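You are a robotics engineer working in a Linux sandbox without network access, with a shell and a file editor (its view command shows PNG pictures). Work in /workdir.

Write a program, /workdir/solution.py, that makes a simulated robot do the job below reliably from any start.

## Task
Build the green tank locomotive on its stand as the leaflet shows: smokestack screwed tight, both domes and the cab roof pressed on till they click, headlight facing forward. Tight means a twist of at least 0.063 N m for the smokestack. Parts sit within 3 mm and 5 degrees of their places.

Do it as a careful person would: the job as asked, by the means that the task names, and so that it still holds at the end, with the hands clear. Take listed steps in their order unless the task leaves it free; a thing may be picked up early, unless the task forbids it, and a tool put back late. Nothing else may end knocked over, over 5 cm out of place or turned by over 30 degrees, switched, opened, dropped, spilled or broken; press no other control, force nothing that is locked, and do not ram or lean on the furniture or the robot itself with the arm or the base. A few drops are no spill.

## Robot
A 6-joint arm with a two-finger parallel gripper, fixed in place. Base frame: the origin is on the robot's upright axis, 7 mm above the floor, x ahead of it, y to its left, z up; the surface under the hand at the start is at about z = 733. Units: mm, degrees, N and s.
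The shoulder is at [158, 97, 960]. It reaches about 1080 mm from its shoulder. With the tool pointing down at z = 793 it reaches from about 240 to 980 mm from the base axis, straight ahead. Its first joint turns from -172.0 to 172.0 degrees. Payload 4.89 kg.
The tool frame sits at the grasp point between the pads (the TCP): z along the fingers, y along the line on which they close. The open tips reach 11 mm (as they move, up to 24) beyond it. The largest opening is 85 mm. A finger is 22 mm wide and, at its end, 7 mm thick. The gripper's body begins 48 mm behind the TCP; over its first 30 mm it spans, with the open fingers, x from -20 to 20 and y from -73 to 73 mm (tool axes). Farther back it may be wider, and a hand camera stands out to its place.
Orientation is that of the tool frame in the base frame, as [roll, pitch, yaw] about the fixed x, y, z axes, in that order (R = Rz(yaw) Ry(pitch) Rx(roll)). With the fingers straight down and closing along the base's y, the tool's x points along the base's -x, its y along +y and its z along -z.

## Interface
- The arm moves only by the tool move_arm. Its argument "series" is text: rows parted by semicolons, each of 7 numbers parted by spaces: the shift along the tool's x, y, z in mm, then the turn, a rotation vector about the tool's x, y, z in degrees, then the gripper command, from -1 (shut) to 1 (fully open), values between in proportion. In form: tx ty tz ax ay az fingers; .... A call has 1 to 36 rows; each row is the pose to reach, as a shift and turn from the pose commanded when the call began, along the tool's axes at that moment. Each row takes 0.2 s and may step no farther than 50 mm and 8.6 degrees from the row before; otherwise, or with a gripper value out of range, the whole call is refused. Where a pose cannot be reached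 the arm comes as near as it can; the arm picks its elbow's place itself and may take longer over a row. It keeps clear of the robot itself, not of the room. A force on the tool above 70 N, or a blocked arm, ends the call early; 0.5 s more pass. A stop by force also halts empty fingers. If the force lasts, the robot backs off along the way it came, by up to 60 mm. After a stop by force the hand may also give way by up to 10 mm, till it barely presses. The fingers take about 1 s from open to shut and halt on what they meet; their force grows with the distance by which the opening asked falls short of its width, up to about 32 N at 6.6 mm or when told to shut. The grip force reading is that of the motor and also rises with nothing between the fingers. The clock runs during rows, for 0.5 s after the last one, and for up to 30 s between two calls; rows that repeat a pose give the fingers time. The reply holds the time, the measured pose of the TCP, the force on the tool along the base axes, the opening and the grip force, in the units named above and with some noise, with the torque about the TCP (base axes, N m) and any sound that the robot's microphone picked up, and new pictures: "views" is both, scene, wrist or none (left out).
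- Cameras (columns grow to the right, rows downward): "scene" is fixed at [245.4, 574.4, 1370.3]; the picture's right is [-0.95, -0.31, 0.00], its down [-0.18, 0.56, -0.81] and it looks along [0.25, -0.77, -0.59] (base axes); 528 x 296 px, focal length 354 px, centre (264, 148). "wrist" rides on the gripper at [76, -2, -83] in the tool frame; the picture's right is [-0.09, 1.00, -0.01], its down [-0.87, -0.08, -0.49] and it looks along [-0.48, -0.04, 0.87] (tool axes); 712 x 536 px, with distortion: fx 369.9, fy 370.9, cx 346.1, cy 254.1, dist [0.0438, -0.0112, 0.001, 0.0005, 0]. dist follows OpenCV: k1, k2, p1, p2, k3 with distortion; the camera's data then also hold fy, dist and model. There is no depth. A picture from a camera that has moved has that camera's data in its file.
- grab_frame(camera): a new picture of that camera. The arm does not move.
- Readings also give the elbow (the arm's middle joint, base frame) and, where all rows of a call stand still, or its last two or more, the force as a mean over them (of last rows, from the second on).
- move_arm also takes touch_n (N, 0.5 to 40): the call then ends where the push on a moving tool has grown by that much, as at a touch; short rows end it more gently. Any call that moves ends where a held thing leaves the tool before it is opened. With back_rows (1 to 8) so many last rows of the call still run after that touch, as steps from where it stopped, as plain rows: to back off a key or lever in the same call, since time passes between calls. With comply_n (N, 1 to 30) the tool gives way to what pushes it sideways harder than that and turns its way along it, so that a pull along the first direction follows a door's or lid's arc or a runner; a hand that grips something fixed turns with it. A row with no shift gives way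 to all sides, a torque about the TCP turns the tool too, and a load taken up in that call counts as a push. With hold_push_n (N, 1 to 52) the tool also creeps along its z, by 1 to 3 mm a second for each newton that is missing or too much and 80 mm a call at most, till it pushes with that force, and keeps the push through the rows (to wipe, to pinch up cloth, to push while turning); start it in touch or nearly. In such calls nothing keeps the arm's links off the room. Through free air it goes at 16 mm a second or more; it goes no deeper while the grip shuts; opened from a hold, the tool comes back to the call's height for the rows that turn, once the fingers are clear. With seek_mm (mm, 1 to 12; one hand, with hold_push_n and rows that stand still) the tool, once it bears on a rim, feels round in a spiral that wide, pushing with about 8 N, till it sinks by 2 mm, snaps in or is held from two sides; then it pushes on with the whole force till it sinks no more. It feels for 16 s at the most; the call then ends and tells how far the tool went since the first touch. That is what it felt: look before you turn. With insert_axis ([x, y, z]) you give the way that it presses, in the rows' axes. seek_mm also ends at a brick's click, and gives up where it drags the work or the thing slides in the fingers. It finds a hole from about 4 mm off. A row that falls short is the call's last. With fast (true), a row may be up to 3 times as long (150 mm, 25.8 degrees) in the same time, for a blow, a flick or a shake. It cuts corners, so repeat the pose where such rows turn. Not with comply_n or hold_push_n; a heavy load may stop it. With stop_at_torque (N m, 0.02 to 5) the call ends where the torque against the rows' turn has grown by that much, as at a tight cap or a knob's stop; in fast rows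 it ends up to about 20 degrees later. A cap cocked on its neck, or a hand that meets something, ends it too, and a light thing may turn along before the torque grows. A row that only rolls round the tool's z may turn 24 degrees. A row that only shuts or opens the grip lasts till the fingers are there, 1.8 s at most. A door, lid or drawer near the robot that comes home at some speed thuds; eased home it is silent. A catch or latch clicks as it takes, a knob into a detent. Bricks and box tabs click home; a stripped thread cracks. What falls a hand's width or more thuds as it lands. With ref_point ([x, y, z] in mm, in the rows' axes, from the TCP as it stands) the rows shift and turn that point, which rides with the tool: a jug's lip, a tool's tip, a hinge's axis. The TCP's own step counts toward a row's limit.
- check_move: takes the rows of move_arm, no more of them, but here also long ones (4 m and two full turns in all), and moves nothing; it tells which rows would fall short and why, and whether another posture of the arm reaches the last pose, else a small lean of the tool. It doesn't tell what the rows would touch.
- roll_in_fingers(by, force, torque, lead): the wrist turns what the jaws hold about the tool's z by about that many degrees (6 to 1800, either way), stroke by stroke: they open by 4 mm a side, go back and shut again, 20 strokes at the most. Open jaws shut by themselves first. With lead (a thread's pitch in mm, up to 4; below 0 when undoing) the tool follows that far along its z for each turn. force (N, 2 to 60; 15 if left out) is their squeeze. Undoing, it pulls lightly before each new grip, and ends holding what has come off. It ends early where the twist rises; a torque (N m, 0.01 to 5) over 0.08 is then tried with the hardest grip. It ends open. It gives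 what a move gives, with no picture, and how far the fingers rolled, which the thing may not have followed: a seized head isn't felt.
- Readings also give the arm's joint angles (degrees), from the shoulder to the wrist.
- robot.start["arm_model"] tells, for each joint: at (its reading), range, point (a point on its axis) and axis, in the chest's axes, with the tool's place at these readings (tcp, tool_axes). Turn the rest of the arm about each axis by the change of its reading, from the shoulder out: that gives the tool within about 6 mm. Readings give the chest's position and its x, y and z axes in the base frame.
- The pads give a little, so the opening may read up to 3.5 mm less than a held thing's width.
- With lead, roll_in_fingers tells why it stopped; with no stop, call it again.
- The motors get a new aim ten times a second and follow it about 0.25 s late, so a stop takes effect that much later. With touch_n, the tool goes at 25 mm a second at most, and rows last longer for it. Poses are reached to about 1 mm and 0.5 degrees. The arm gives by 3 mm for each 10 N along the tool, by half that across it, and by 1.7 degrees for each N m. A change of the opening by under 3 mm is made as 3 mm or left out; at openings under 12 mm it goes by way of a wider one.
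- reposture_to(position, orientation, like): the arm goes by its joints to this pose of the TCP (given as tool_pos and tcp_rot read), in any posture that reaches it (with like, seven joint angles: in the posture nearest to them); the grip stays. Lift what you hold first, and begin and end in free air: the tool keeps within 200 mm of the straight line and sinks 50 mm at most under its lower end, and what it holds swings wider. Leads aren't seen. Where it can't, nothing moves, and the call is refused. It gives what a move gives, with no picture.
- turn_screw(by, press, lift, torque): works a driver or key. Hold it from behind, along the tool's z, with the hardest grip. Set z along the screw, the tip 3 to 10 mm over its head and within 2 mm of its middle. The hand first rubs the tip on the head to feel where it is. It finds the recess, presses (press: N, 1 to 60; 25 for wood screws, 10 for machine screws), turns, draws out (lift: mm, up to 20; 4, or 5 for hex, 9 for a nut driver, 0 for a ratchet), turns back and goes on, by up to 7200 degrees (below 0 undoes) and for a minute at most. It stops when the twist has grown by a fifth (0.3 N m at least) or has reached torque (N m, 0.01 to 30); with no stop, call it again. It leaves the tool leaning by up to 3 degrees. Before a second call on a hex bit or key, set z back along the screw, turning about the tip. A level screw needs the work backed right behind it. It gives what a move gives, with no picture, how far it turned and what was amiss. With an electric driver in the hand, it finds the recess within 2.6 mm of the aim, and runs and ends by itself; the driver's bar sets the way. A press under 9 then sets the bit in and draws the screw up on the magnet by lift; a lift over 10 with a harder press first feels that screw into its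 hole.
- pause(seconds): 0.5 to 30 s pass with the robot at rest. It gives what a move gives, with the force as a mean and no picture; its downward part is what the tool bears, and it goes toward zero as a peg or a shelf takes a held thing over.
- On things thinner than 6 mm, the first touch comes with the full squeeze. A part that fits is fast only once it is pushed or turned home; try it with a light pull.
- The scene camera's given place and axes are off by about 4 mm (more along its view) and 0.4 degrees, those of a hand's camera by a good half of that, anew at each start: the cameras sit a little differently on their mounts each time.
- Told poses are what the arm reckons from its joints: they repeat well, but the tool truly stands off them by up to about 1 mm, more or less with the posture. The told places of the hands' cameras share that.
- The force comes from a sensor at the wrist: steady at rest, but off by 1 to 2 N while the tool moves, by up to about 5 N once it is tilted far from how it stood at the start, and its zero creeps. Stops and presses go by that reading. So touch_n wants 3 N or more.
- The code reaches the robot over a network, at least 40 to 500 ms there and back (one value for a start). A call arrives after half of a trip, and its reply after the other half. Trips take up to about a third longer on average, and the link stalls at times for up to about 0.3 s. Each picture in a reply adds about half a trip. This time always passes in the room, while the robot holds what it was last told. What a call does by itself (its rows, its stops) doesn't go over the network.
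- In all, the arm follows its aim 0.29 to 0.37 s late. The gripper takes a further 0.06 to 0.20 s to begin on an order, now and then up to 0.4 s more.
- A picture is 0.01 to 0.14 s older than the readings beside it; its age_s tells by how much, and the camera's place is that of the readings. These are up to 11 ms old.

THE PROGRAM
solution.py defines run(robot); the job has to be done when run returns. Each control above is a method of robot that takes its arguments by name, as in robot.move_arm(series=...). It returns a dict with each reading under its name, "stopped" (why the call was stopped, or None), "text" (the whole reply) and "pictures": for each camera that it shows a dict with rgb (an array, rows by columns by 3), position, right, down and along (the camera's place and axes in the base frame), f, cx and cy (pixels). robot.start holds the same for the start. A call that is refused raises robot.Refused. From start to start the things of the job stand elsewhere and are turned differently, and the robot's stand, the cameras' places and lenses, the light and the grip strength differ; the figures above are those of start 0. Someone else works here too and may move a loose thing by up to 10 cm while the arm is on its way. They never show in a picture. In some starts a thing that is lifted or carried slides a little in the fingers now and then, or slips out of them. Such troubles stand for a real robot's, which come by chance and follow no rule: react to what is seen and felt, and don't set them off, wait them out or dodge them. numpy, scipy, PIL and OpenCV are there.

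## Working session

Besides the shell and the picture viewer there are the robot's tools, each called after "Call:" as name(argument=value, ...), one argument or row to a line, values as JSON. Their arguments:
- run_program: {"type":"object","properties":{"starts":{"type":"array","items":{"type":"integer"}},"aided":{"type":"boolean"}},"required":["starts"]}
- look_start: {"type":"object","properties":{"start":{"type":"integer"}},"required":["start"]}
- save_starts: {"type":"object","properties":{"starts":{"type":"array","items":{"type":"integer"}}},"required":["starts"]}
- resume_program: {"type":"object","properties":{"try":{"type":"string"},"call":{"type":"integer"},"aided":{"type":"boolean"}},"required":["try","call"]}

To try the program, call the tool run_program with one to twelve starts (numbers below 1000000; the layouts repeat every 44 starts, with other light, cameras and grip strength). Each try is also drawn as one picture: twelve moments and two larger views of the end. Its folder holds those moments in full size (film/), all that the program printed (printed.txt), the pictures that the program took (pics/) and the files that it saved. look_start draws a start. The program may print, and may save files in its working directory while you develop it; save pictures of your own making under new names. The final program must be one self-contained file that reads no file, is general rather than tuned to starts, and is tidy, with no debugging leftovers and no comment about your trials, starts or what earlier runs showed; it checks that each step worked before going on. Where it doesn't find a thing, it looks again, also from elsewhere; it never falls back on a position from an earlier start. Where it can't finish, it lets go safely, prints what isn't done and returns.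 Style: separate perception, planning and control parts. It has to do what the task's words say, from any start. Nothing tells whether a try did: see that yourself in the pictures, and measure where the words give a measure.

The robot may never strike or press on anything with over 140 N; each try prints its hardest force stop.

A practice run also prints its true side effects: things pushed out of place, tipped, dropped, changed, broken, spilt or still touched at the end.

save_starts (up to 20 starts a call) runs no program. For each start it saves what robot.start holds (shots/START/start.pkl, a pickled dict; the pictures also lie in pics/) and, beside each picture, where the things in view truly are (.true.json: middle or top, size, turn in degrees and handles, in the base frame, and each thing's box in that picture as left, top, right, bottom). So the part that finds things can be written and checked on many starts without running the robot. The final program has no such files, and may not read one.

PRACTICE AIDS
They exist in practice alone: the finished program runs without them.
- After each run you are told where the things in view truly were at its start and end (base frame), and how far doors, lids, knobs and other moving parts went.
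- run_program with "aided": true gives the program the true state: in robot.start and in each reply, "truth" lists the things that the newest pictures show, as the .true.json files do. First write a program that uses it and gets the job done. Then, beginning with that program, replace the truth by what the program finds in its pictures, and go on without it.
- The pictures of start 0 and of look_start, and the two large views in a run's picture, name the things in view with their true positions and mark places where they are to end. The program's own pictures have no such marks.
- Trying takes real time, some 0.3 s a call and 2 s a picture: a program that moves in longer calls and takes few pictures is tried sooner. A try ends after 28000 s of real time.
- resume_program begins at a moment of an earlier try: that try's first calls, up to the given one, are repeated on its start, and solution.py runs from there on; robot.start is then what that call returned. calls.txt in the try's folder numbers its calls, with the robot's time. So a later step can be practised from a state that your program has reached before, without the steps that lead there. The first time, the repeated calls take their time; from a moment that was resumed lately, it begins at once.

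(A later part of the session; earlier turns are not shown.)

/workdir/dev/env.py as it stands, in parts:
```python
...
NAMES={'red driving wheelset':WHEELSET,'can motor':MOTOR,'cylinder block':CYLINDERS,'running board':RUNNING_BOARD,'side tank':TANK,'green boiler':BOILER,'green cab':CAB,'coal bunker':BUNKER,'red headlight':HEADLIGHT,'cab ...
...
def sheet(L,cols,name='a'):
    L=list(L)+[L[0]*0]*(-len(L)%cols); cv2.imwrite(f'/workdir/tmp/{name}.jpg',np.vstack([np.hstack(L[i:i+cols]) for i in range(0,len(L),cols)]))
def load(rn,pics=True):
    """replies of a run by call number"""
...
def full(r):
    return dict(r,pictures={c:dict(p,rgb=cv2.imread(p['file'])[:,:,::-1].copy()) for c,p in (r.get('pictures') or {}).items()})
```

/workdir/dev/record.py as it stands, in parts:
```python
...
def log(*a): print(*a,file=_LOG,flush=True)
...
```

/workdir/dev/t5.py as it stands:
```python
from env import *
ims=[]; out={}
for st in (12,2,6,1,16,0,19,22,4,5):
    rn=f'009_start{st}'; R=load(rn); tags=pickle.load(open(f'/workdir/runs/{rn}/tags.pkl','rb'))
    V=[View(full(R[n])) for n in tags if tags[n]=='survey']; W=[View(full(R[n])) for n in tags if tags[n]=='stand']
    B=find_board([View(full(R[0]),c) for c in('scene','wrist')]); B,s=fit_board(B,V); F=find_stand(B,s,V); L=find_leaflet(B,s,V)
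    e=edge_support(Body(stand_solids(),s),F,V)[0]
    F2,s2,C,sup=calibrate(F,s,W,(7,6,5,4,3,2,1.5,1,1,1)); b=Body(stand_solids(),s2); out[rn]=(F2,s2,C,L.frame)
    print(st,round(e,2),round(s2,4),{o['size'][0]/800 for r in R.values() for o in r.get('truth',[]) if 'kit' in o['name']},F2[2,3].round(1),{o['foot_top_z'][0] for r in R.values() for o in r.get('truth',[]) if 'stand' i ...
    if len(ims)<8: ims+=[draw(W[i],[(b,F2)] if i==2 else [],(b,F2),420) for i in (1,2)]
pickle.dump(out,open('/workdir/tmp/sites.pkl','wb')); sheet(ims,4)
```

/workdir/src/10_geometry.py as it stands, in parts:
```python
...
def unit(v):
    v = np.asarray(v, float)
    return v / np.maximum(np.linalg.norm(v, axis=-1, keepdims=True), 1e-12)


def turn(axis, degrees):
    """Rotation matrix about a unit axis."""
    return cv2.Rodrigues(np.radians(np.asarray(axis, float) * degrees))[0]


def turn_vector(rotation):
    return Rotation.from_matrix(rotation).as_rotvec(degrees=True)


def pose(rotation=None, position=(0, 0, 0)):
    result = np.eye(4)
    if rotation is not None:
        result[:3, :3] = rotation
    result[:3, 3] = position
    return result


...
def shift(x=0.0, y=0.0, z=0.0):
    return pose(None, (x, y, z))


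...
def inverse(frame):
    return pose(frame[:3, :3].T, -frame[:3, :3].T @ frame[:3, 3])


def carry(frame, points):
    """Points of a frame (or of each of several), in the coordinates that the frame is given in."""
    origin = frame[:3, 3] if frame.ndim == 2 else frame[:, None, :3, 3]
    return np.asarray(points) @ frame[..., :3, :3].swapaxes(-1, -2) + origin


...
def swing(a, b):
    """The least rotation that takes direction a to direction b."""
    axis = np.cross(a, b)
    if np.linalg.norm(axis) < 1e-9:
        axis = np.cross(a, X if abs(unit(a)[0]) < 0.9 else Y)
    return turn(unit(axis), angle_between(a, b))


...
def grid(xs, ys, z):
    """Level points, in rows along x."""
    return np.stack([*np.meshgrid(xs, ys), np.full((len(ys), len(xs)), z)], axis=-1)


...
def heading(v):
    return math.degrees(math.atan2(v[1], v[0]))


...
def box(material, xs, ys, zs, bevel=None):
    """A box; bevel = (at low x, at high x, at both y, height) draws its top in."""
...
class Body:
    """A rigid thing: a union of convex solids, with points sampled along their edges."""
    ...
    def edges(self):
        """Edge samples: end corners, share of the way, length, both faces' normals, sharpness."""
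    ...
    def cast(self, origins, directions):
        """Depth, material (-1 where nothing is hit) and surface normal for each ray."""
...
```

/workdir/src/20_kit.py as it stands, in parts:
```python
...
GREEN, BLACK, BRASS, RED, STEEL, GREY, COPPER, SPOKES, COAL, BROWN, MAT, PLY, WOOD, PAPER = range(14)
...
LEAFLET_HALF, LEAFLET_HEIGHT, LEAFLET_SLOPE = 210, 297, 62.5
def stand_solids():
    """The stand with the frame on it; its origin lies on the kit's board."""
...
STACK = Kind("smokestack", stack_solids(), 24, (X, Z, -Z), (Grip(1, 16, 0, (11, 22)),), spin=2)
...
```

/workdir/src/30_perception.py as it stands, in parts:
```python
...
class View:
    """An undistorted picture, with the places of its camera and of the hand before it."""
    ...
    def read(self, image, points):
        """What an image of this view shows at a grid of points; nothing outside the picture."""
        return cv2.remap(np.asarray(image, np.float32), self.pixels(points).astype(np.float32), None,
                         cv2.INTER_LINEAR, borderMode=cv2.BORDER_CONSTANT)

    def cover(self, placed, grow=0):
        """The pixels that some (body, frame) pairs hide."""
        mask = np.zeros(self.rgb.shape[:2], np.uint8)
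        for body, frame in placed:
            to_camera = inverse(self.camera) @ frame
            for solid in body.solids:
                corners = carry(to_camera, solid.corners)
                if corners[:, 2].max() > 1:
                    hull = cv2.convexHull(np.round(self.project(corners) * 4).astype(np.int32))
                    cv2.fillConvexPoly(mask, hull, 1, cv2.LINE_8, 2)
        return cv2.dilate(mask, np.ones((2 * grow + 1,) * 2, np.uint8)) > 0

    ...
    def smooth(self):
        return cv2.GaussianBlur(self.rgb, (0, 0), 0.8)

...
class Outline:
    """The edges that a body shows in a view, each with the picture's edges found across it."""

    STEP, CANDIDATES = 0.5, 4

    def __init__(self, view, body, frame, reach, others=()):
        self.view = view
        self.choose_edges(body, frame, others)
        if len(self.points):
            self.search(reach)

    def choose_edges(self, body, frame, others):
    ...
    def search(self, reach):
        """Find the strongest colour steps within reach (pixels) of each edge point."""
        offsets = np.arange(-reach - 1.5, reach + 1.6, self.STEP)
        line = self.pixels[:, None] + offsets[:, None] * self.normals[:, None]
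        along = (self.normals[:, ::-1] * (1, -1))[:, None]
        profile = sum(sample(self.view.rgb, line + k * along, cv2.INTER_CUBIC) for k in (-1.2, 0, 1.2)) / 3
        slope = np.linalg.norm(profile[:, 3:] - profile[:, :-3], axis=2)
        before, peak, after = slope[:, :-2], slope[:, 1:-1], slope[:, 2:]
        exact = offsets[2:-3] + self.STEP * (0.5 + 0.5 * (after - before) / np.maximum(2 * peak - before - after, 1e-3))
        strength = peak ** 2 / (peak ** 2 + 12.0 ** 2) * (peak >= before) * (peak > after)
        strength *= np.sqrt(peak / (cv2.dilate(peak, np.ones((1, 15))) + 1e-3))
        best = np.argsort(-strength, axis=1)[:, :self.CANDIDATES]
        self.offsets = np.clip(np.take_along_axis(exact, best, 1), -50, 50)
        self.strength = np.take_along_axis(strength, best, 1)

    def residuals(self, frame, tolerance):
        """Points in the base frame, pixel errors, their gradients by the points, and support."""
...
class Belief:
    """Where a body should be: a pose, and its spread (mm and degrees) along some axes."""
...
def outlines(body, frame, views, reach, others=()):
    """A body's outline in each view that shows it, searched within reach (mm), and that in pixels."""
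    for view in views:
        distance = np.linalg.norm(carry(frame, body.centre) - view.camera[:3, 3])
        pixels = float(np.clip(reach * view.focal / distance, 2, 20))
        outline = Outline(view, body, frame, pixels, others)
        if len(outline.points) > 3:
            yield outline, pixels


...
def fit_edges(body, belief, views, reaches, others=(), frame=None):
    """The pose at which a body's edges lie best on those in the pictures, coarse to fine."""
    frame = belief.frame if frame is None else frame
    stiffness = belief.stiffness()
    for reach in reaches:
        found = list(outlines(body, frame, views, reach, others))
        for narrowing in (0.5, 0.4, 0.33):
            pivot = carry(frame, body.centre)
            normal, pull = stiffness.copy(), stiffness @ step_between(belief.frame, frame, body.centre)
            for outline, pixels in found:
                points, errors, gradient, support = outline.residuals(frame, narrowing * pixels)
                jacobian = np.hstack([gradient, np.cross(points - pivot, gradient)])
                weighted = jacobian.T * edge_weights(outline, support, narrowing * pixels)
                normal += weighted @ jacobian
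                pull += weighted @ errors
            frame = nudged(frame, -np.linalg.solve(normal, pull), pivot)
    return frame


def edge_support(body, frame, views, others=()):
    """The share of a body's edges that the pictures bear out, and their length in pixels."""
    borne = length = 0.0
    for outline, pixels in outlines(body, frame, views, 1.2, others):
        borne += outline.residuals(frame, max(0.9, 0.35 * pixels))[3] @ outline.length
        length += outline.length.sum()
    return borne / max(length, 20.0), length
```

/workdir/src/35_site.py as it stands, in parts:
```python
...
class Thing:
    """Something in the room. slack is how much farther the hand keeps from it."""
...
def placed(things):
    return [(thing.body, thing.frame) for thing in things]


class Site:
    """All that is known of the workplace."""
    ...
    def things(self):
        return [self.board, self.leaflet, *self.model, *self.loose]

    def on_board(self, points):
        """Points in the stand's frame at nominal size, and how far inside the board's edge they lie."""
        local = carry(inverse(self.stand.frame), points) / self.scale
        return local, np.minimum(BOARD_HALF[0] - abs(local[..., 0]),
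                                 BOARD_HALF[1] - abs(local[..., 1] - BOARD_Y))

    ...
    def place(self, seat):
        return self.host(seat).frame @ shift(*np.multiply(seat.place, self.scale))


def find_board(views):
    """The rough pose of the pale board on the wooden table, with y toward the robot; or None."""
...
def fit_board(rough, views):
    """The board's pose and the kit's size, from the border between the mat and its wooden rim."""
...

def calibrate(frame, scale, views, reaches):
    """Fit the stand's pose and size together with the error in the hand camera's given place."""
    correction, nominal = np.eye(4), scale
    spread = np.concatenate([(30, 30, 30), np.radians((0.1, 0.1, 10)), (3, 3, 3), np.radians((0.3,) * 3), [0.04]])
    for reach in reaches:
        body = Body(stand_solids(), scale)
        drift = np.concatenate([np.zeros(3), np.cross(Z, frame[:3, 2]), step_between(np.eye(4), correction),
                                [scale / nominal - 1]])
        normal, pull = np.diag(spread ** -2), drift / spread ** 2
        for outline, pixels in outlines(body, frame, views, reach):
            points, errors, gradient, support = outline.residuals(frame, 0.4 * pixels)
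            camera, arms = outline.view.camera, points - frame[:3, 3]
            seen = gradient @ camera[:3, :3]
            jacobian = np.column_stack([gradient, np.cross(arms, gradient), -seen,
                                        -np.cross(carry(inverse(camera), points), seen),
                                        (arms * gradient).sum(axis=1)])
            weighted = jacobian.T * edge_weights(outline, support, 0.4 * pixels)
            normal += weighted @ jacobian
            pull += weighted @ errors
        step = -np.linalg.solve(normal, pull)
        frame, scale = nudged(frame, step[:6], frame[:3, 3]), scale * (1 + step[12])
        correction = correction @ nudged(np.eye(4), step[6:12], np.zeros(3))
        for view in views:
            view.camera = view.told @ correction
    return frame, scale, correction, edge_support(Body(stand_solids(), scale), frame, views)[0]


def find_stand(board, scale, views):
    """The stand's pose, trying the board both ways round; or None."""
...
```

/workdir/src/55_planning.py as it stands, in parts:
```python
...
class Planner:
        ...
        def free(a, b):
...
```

View /workdir/tmp/a.jpg

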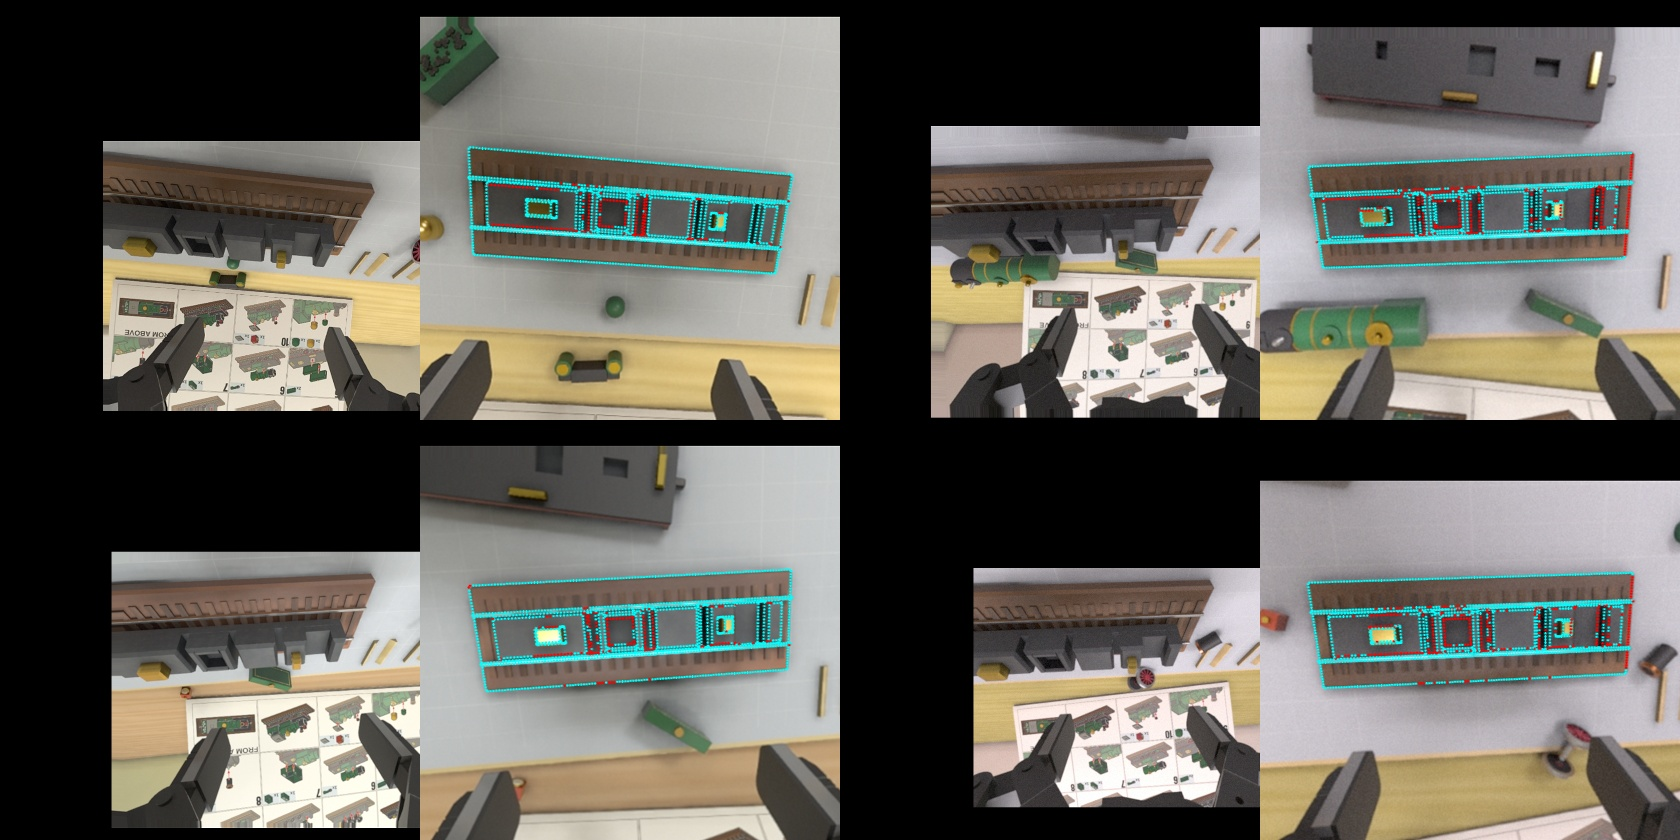

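```bash
cd /workdir && python - <<'E'
p='/workdir/src/30_perception.py'; s=open(p).read()
s=s.replace('''        best = np.argsort(-strength, axis=1)[:, :self.CANDIDATES]
''','''        best = np.argsort(-strength, axis=1)[:, :2 + round(reach / 3)]
''').replace("STEP, CANDIDATES = 0.5, 4","STEP = 0.5")
s=s.replace('''def edge_support(''','''def sideways_shift(body, frame, view, reach, others=()):
    """The shift across the line of sight, within reach, that puts most of a body's edges on edges."""
    across = swing(Z, carry(frame, body.centre) - view.camera[:3, 3])
    shifts = grid(*[np.linspace(-reach, reach, 25)] * 2, 0).reshape(-1, 3) @ across.T
    for outline, pixels in outlines(body, frame, [view], reach, others):
        steps = np.arange(-30, 31) * pixels / 30
        nearness = np.exp(-0.5 * ((steps[:, None, None] - outline.offsets) / max(1.0, pixels / 14)) ** 2)
        support = (nearness * outline.strength).max(axis=2)
        moved = shifts @ outline.residuals(frame, 1)[2].T
        rows = np.clip(np.round(moved * 30 / pixels), -30, 30).astype(int) + 30
        return shifts[np.argmax(np.take_along_axis(support, rows, 0) @ outline.length)]
    return np.zeros(3)


def edge_support(''')
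s=s.replace("2, 20))\n        outline","2, 24))\n        outline")
open(p,'w').write(s)
p='/workdir/src/35_site.py'; s=open(p).read()
s=s.replace('''def calibrate(frame, scale, views, reaches):
    """Fit the stand's pose and size together with the error in the hand camera's given place."""
    correction, nominal = np.eye(4), scale
''','''def rough_calibration(frame, scale, views):
    """Shifts of the stand and of the camera on its mount that explain where each view sees the stand."""
    body, rows, seen = Body(stand_solids(), scale), [0.15 * np.eye(6)], [np.zeros(6)]
    for view in views:
        sight = unit(carry(frame, body.centre) - view.camera[:3, 3])
        rows.append((AXES - np.outer(sight, sight)) @ np.hstack([AXES, -view.camera[:3, :3]]))
        seen.append(sideways_shift(body, frame, view, 9))
    step = np.linalg.lstsq(np.vstack(rows), np.concatenate(seen))[0]
    return shift(*step[:3]) @ frame, shift(*step[3:])


def calibrate(frame, scale, views):
    """Fit the stand's pose and size together with the error in the hand camera's given place."""
    (frame, correction), nominal = rough_calibration(frame, scale, views), scale
''')
s=s.replace('''    for reach in reaches:
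        body = Body(stand_solids(), scale)
''','''    for reach in (3, 3, 2, 2, 1.5, 1, 1, 1):
        body = Body(stand_solids(), scale)
        for view in views:
            view.camera = view.told @ correction
''')
s=s.replace('''        for view in views:
            view.camera = view.told @ correction
    return frame, scale, correction, edge_support(Body(stand_solids(), scale), frame, views)[0]
''','''    return frame, scale, correction, min(edge_support(body, frame, [view])[0] for view in views)
''')
open(p,'w').write(s)
E
cd dev; sed -i 's/calibrate(F,s,W,(7,6,5,4,3,2,1.5,1,1,1))/calibrate(F,s,W)/; s/,np.array(\[edge_support/,C[:3,3],turn_vector(C[:3,:3]),np.array([edge_support/' t5.py collect2.py; python t5.py
```

```text
12 0.71 0.9501 {0.9525} 743.5 {744.0} [-3.56 -2.49  4.09] [-0.06  0.02 -0.14] [0.68 0.65 0.7  0.65 0.69 0.77]
2 0.6 1.0096 {1.0} 755.2 {758.0} [ -0.8    6.88 -14.7 ] [ 0.2  -0.05 -0.02] [0.26 0.28 0.4  0.28 0.25 0.37]
6 0.68 0.9325 {0.93375} 753.8 {754.0} [ 0.24 -0.79  5.19] [-0.09 -0.11  0.29] [0.7  0.67 0.7  0.67 0.7  0.75]
1 0.6 1.0184 set() 741.6 set() [-2.08  4.53 -7.66] [ 0.12 -0.08 -0.13] [0.46 0.3  0.49 0.3  0.47 0.58]
16 0.65 0.9383 {0.94} 739.5 {739.0} [-2.96 -1.13 -0.75] [-0.2  -0.16  0.22] [0.69 0.71 0.73 0.7  0.53 0.76]
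0 0.68 0.9754 {0.975} 741.9 {742.0} [-0.18  0.32  0.7 ] [-0.12  0.01  0.3 ] [0.65 0.62 0.7  0.61 0.63 0.73]
19 0.68 0.9282 {0.92875} 739.7 {740.0} [-0.89  0.95  1.18] [-0.08  0.07  0.34] [0.69 0.6  0.71 0.64 0.66 0.76]
22 0.56 0.943 {0.94375} 750.5 {751.0} [ 0.64  2.11 -1.78] [-0.07  0.02  0.31] [0.71 0.67 0.67 0.66 0.7  0.79]
4 0.65 0.9303 {0.93125} 747.7 {748.0} [-0.51  1.73 -0.85] [0.11 0.08 0.15] [0.66 0.59 0.71 0.62 0.66 0.72]
5 0.74 0.925 {0.92625} 743.9 {744.0} [-1.34  0.14  1.19] [ 0.1  -0.02 -0.06] [0.72 0.68 0.73 0.67 0.7  0.73]
```

```bash
cd /workdir/dev && cat > t3.py <<'E'
from env import *
ims=[]
for st in (2,1,16):
    rn=f'009_start{st}'; R=load(rn); tags=pickle.load(open(f'/workdir/runs/{rn}/tags.pkl','rb'))
    V=[View(full(R[n])) for n in tags if tags[n]=='survey']; W=[View(full(R[n])) for n in tags if tags[n]=='stand']
    B=find_board([View(full(R[0]),c) for c in('scene','wrist')]); B,s=fit_board(B,V); F=find_stand(B,s,V)
    print(st,s,F[:3,3],heading(F[:3,0]),{o['size'][0]/211.8 for r in R.values() for o in r.get('truth',[]) if 'running' in o['name']})
    b=Body(stand_solids(),s)
    for w in W:
        d=sideways_shift(b,F,w,9); G=fit_edges(b,Belief(shift(*d)@F,(4,4,4,.5,.5,1)),[w],(3,2,1.5,1))
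        print(d@F[:3,:3],round(edge_support(b,shift(*d)@F,[w])[0],2),(inverse(F)@G)[:3,3],turn_vector((inverse(F)@G)[:3,:3]),round(edge_support(b,G,[w])[0],2))
    print(rough_calibration(F,s,W)[1][:3,3])
E
python t3.py
```

```text
2 1.0113441511225223 [ 624.76 -410.79  756.85] 47.18454652326916 {1.0009442870632672}
[-2.74 -2.73 -2.42] 0.59 [-2.17 -2.81 -2.81] [-0.29  0.14 -0.12] 0.68
[ 8.49 -2.41 -1.93] 0.35 [ 8.45 -3.4  -2.92] [-0.58  0.48 -0.24] 0.41
[0. 0. 0.] 0.6 [ 0.04 -0.17 -1.54] [-0.37  0.03  0.03] 0.66
[-6.4  -1.48 -1.56] 0.34 [-5.63 -3.27 -2.97] [-0.49  0.41 -0.14] 0.45
[ 3.54 -4.74 -3.26] 0.49 [ 3.78 -4.82 -3.14] [ 0.08  0.09 -0.12] 0.52
[-1.06 -7.34 -1.13] 0.7 [-0.89 -7.3  -2.27] [-0.32 -0.22  0.  ] 0.76
[ -1.2    7.18 -17.33]
1 0.9909805136934323 [ 667.41 -350.6   741.61] 53.608110567641994 {0.9915014164305949}
[-2.75 -0.53 -2.49] 0.49 [-4.1  -0.16 -1.12] [0.08 0.18 0.  ] 0.61
[ 0.89 -0.54  0.19] 0.44 [ 0.09 -1.49 -1.2 ] [ 0.3   0.06 -0.03] 0.58
[ 0.3  -1.02  0.01] 0.6 [ 0.16 -0.99  0.4 ] [ 0.13 -0.06  0.16] 0.63
[-5.61 -1.92 -1.2 ] 0.43 [-5.25 -1.66 -1.19] [ 0.21 -0.13  0.24] 0.46
[ 1.08 -5.73 -0.55] 0.47 [-0.84 -5.8  -1.2 ] [ 0.22 -0.4   0.04] 0.62
[-4.58 -5.98 -0.26] 0.64 [-4.06 -6.1  -0.29] [-0.21 -0.38  0.13] 0.7
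[-2.    3.63 -6.65]
16 0.9371609319241091 [ 499.45 -286.22  738.8 ] 48.06093280789731 {0.939565627950897}
[1.32 4.13 1.44] 0.49 [0.44 3.75 1.73] [-0.48  0.04  0.1 ] 0.58
[-1.3  -0.41  0.98] 0.56 [-1.   -0.31  1.55] [-0.23  0.16  0.25] 0.71
[0. 0. 0.] 0.61 [-0.5  -0.03  0.87] [ 0.14 -0.16  0.23] 0.74
[-0.62 -0.75  0.42] 0.53 [-1.14  0.03  1.34] [-0.34  0.18  0.27] 0.72
[-2.46 -2.21  2.32] 0.58 [-4.36 -2.17  0.84] [ 0.05 -0.34  0.1 ] 0.74
[-7.45 -0.31  0.83] 0.59 [-7.53 -0.13  0.62] [-0.4  -0.21  0.26] 0.8
[-3.02 -0.41 -0.85]
```

```bash
cd /workdir && python - <<'E'
p='/workdir/src/35_site.py'; s=open(p).read()
i=s.index('def rough_calibration'); j=s.index('def calibrate')
s=s[:i]+'''def rough_calibration(frame, scale, views):
    """Shifts of the stand and of the camera on its mount that explain where each view sees the stand."""
    body, correction = Body(stand_solids(), scale), np.eye(4)
    for reach in (10, 6, 3):
        rows, seen = [0.2 * np.eye(6)], [np.zeros(6)]
        for view in views:
            view.camera = view.told @ correction
            sight = unit(carry(frame, body.centre) - view.camera[:3, 3])
            rows.append((AXES - np.outer(sight, sight)) @ np.hstack([AXES, -view.camera[:3, :3]]))
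            seen.append(sideways_shift(body, frame, view, reach))
        step = np.linalg.lstsq(np.vstack(rows), np.concatenate(seen))[0]
        frame, correction = shift(*step[:3]) @ frame, correction @ shift(*step[3:])
    return frame, correction


'''+s[j:]
s=s.replace('''    (frame, correction), nominal =''','''    views = [view for view in views if view.shows(carry(frame, 30 * Z))]
    (frame, correction), nominal =''')
open(p,'w').write(s)
p='/workdir/src/30_perception.py'; s=open(p).read()
s=s.replace('''    def cover(self''','''    def shows(self, point):
        return bool(self.read(self.free, point[None, None]) > 0.99)

    def cover(self''')
open(p,'w').write(s)
E
cd dev; sed -i 's/calibrate(F,s,W)/calibrate(F,s,W+V)/' t5.py collect2.py; sed -i 's/print(st,round(e,2),/print(st,round(sup,2),/' t5.py; python t5.py
```

```text
12 0.64 0.9514 {0.9525} 743.3 {744.0} [-3.29 -2.74  3.97] [-0.13 -0.09 -0.09] [0.68 0.64 0.71 0.65 0.68 0.77]
2 0.58 0.9986 {1.0} 758.6 {758.0} [-0.93  3.32  0.24] [-0.13 -0.05  0.02] [0.65 0.58 0.66 0.59 0.61 0.75]
6 0.64 0.9332 {0.93375} 753.8 {754.0} [-0.06 -0.67  5.11] [-0.06  0.01  0.21] [0.7  0.64 0.71 0.64 0.69 0.75]
1 0.55 0.9891 set() 741.5 set() [-3.01  0.44  0.69] [-0.43  0.07  0.06] [0.6  0.56 0.62 0.58 0.61 0.7 ]
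16 0.53 0.9399 {0.94} 739.4 {739.0} [-2.82 -1.01 -1.  ] [-0.17 -0.2   0.18] [0.68 0.69 0.73 0.7  0.53 0.76]
0 0.58 0.9762 {0.975} 741.8 {742.0} [-0.33  0.42  0.55] [-0.1   0.09  0.19] [0.66 0.61 0.7  0.58 0.63 0.72]
19 0.56 0.9291 {0.92875} 739.6 {740.0} [-1.02  0.98  1.07] [-0.07  0.14  0.21] [0.7  0.56 0.71 0.63 0.66 0.75]
22 0.66 0.9426 {0.94375} 750.6 {751.0} [ 0.51  2.15 -1.73] [-0.06  0.06  0.33] [0.71 0.66 0.68 0.66 0.7  0.79]
4 0.55 0.9292 {0.93125} 747.6 {748.0} [-0.37  1.21 -0.62] [-0.02  0.04  0.12] [0.65 0.59 0.7  0.61 0.66 0.72]
5 0.66 0.9262 {0.92625} 743.8 {744.0} [-1.45 -0.07  1.04] [ 0.04  0.02 -0.06] [0.72 0.69 0.73 0.66 0.7  0.73]
```

```bash
cd /workdir/dev && cat >> env.py <<'E'
def survey_of(st):
    rn=f'009_start{st}'; R=load(rn); tags=pickle.load(open(f'/workdir/runs/{rn}/tags.pkl','rb'))
    F,s,C,LF=pickle.load(open('/workdir/tmp/sites.pkl','rb'))[rn]
    site=Site(F,s,Thing(Body([box(PAPER, LEAFLET_HALF, (-LEAFLET_HEIGHT, 0), (-40, 0))], spacing=8),LF,slack=4))
    V=[View(full(R[n]),correction=C) for n in tags]
    T={}
    for n in list(tags)[:8]:
        for o in R[n]['truth']:
            if o['name'] in NAMES: T[o['name'],tuple(o['centre'])]=o
    return site,V[:8],V[8:],list(T.values())
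STARTS=(12,2,6,1,16,0,19,22,4,5)
E
cat > t6.py <<'E'
from env import *
import collections
S=collections.defaultdict(list)
def feat(v,mat): l=np.log((v.smooth+10)/(mat+10)); return np.dstack([l.mean(2),l[...,0]-l[...,1],l[...,1]-l[...,2]])
for st in STARTS:
    site,V,W,T=survey_of(st); things=[]
    for o in T:
        k=NAMES[o['name']]; b=site.bodies[k]
        if o['tilt']>2 and k is not STACK: continue
        Rs=[turn(Z,o['yaw']+180)] if k is not STACK else [turn(Z,a)@turn(X,87) for a in range(0,360,30)]
        fs=[fit_edges(b,Belief(pose(R,o['centre']-R@b.centre),(2,2,1,1,1,5)),V,(3,2,1.5)) for R in Rs]; f=max(fs,key=lambda f:edge_support(b,f,V)[0])
        things.append(Thing(b,f,k,merit=edge_support(b,f,V)[0]))
    mats=[]
    for v in V+W:
        h,w=v.free.shape; rays=unit(np.dstack([*np.meshgrid(np.arange(w),np.arange(h)),np.ones((h,w))])@np.linalg.inv(v.lens).T)@v.camera[:3,:3].T; eye=v.camera[:3,3]
        P=eye+rays*((site.stand.frame[2,3]-eye[2])/np.minimum(rays[...,2:],-1e-3)); loc,ins=site.on_board(P)
        ok=v.free&~v.cover(placed([site.stand,site.leaflet]),2); bg=ok&~v.cover(placed(things),2)
        m=bg&(ins>6); mat=np.percentile(v.smooth[m],60,axis=0); f=feat(v,mat); mats.append(mat)
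        S[MAT].append((st,f[m][::50])); S[PLY].append((st,f[bg&(ins>1)&(ins<3)][::3])); S[WOOD].append((st,f[bg&(ins<-8)&(ins>-45)][::20]))
        for t in things:
            c=v.cover(placed([t]))&ok
            if c.sum()<30: continue
            inv=inverse(t.frame); lab=np.full((h,w),-1); lab[c]=t.body.cast(carry(inv,eye),rays[c]@inv[:3,:3].T)[1]
            for k in range(9):
                e=cv2.erode((lab==k).astype(np.uint8),np.ones((2,2)))>0
                S[k].append((st,f[e][::max(1,e.sum()//300)]))
    print(st,np.min(mats,0).round(),np.max(mats,0).round(),'wood',np.median(np.vstack([a for s,a in S[WOOD] if s==st]),0),'grey',np.median(np.vstack([a for s,a in S[GREY] if s==st]+[np.zeros((1,3))]),0),'min sup',min((round(t.merit,2),t.kind.name) for t in things))
names='GREEN BLACK BRASS RED STEEL GREY COPPER SPOKES COAL BROWN MAT PLY WOOD'.split(); ims=[]
for k in sorted(S):
    A=np.vstack([a for s,a in S[k]]); print(names[k],len(A),*np.percentile(A,[5,25,50,75,95],axis=0).T)
    t=[]
    for (i,j,r) in ((1,2,((-1.1,1.3),(-0.5,1.9))),(2,0,((-0.5,1.9),(-2,0.4)))):
        H=np.histogram2d(A[:,j],A[:,i],bins=120,range=r[::-1])[0]; im=cv2.resize((255*(H/H.max())**0.4).astype(np.uint8)[::-1],(240,240),interpolation=0); im=cv2.cvtColor(im,8)
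        x0=int(-r[0][0]*100); y0=240-int(-r[1][0]*100); im[:,x0,2]=200; im[y0,:,2]=200; cv2.putText(im,names[k],(3,15),0,0.5,(0,255,255)); t.append(im)
    ims.append(np.hstack(t))
sheet(ims,3); pickle.dump(dict(S),open('/workdir/tmp/colours.pkl','wb'))
E
python t6.py
```

```text
12 [147. 146. 140.] [198. 197. 191.] wood [-0.08  0.16  0.47] grey [-0.11  0.02  0.06] min sup (np.float64(0.66), 'cab roof')
2 [158. 155. 161.] [212. 208. 219.] wood [-0.25  0.13  0.6 ] grey [-0.35  0.02  0.05] min sup (np.float64(0.59), 'cab')
6 [162. 166. 164.] [203. 207. 208.] wood [-0.3   0.24  0.34] grey [-0.39  0.02  0.07] min sup (np.float64(0.57), 'cab')
1 [176. 169. 178.] [208. 201. 211.] wood [-0.37  0.13  0.55] grey [-0.3   0.02  0.06] min sup (np.float64(0.58), 'cab roof')
16 [165. 171. 164.] [206. 215. 209.] wood [-0.14  0.22  0.31] grey [-0.62  0.03  0.05] min sup (np.float64(0.7), 'cab roof')
0 [128. 141. 135.] [167. 183. 176.] wood [-0.13  0.3   0.33] grey [-0.31  0.03  0.05] min sup (np.float64(0.6), 'smokestack')
19 [128. 133. 134.] [169. 177. 179.] wood [-0.02  0.19  0.32] grey [-0.25  0.02  0.05] min sup (np.float64(0.69), 'cab roof')
22 [166. 161. 168.] [218. 214. 226.] wood [-0.36  0.12  0.39] grey [-0.28  0.03  0.06] min sup (np.float64(0.69), 'wheelset')
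4 [145. 144. 151.] [182. 180. 190.] wood [-0.12  0.15  0.42] grey [-0.41  0.02  0.06] min sup (np.float64(0.63), 'cab')
5 [120. 123. 128.] [153. 157. 164.] wood [-0.15  0.13  0.31] grey [-0.38  0.02  0.06] min sup (np.float64(0.64), 'cab')
GREEN 118647 [-1.5  -1.18 -0.96 -0.77 -0.49] [-0.58 -0.44 -0.33 -0.21 -0.06] [0.11 0.23 0.3  0.38 0.48]
BLACK 117852 [-1.81 -1.47 -1.17 -0.95 -0.74] [-0.03  0.01  0.03  0.05  0.16] [-0.02  0.    0.02  0.04  0.21]
BRASS 87371 [-1.64 -0.99 -0.78 -0.56  0.01] [0.02 0.14 0.2  0.25 0.31] [0.23 0.56 0.76 0.95 1.27]
RED 35099 [-1.47 -1.25 -1.08 -0.87 -0.55] [0.2  0.36 0.55 0.69 0.86] [-0.09 -0.01  0.06  0.18  0.36]
STEEL 64909 [-0.81 -0.54 -0.4  -0.26  0.01] [-0.01  0.    0.02  0.04  0.12] [-0.01  0.01  0.03  0.06  0.2 ]
GREY 16401 [-0.89 -0.49 -0.33 -0.25 -0.08] [0.01 0.02 0.02 0.03 0.04] [0.03 0.05 0.06 0.07 0.09]
COPPER 5361 [-1.46 -1.11 -0.92 -0.69 -0.22] [0.07 0.27 0.38 0.45 0.58] [0.06 0.23 0.34 0.44 0.64]
SPOKES 24517 [-1.83 -1.48 -1.27 -1.05 -0.71] [0.16 0.41 0.61 0.74 0.91] [-0.15 -0.01  0.05  0.16  0.37]
COAL 16125 [-1.56 -1.33 -1.16 -0.98 -0.65] [-0.49 -0.35 -0.23 -0.12 -0.01] [0.08 0.15 0.22 0.29 0.37]
MAT 286868 [-0.4  -0.12 -0.02  0.03  0.09] [-0.01 -0.   -0.    0.    0.01] [-0.01 -0.    0.    0.01  0.03]
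PLY 68506 [-0.44 -0.21 -0.12 -0.06  0.03] [0.12 0.14 0.16 0.17 0.19] [0.21 0.26 0.31 0.36 0.43]
WOOD 188081 [-0.57 -0.33 -0.2  -0.09  0.04] [0.11 0.13 0.15 0.21 0.29] [0.27 0.31 0.36 0.46 0.61]
```

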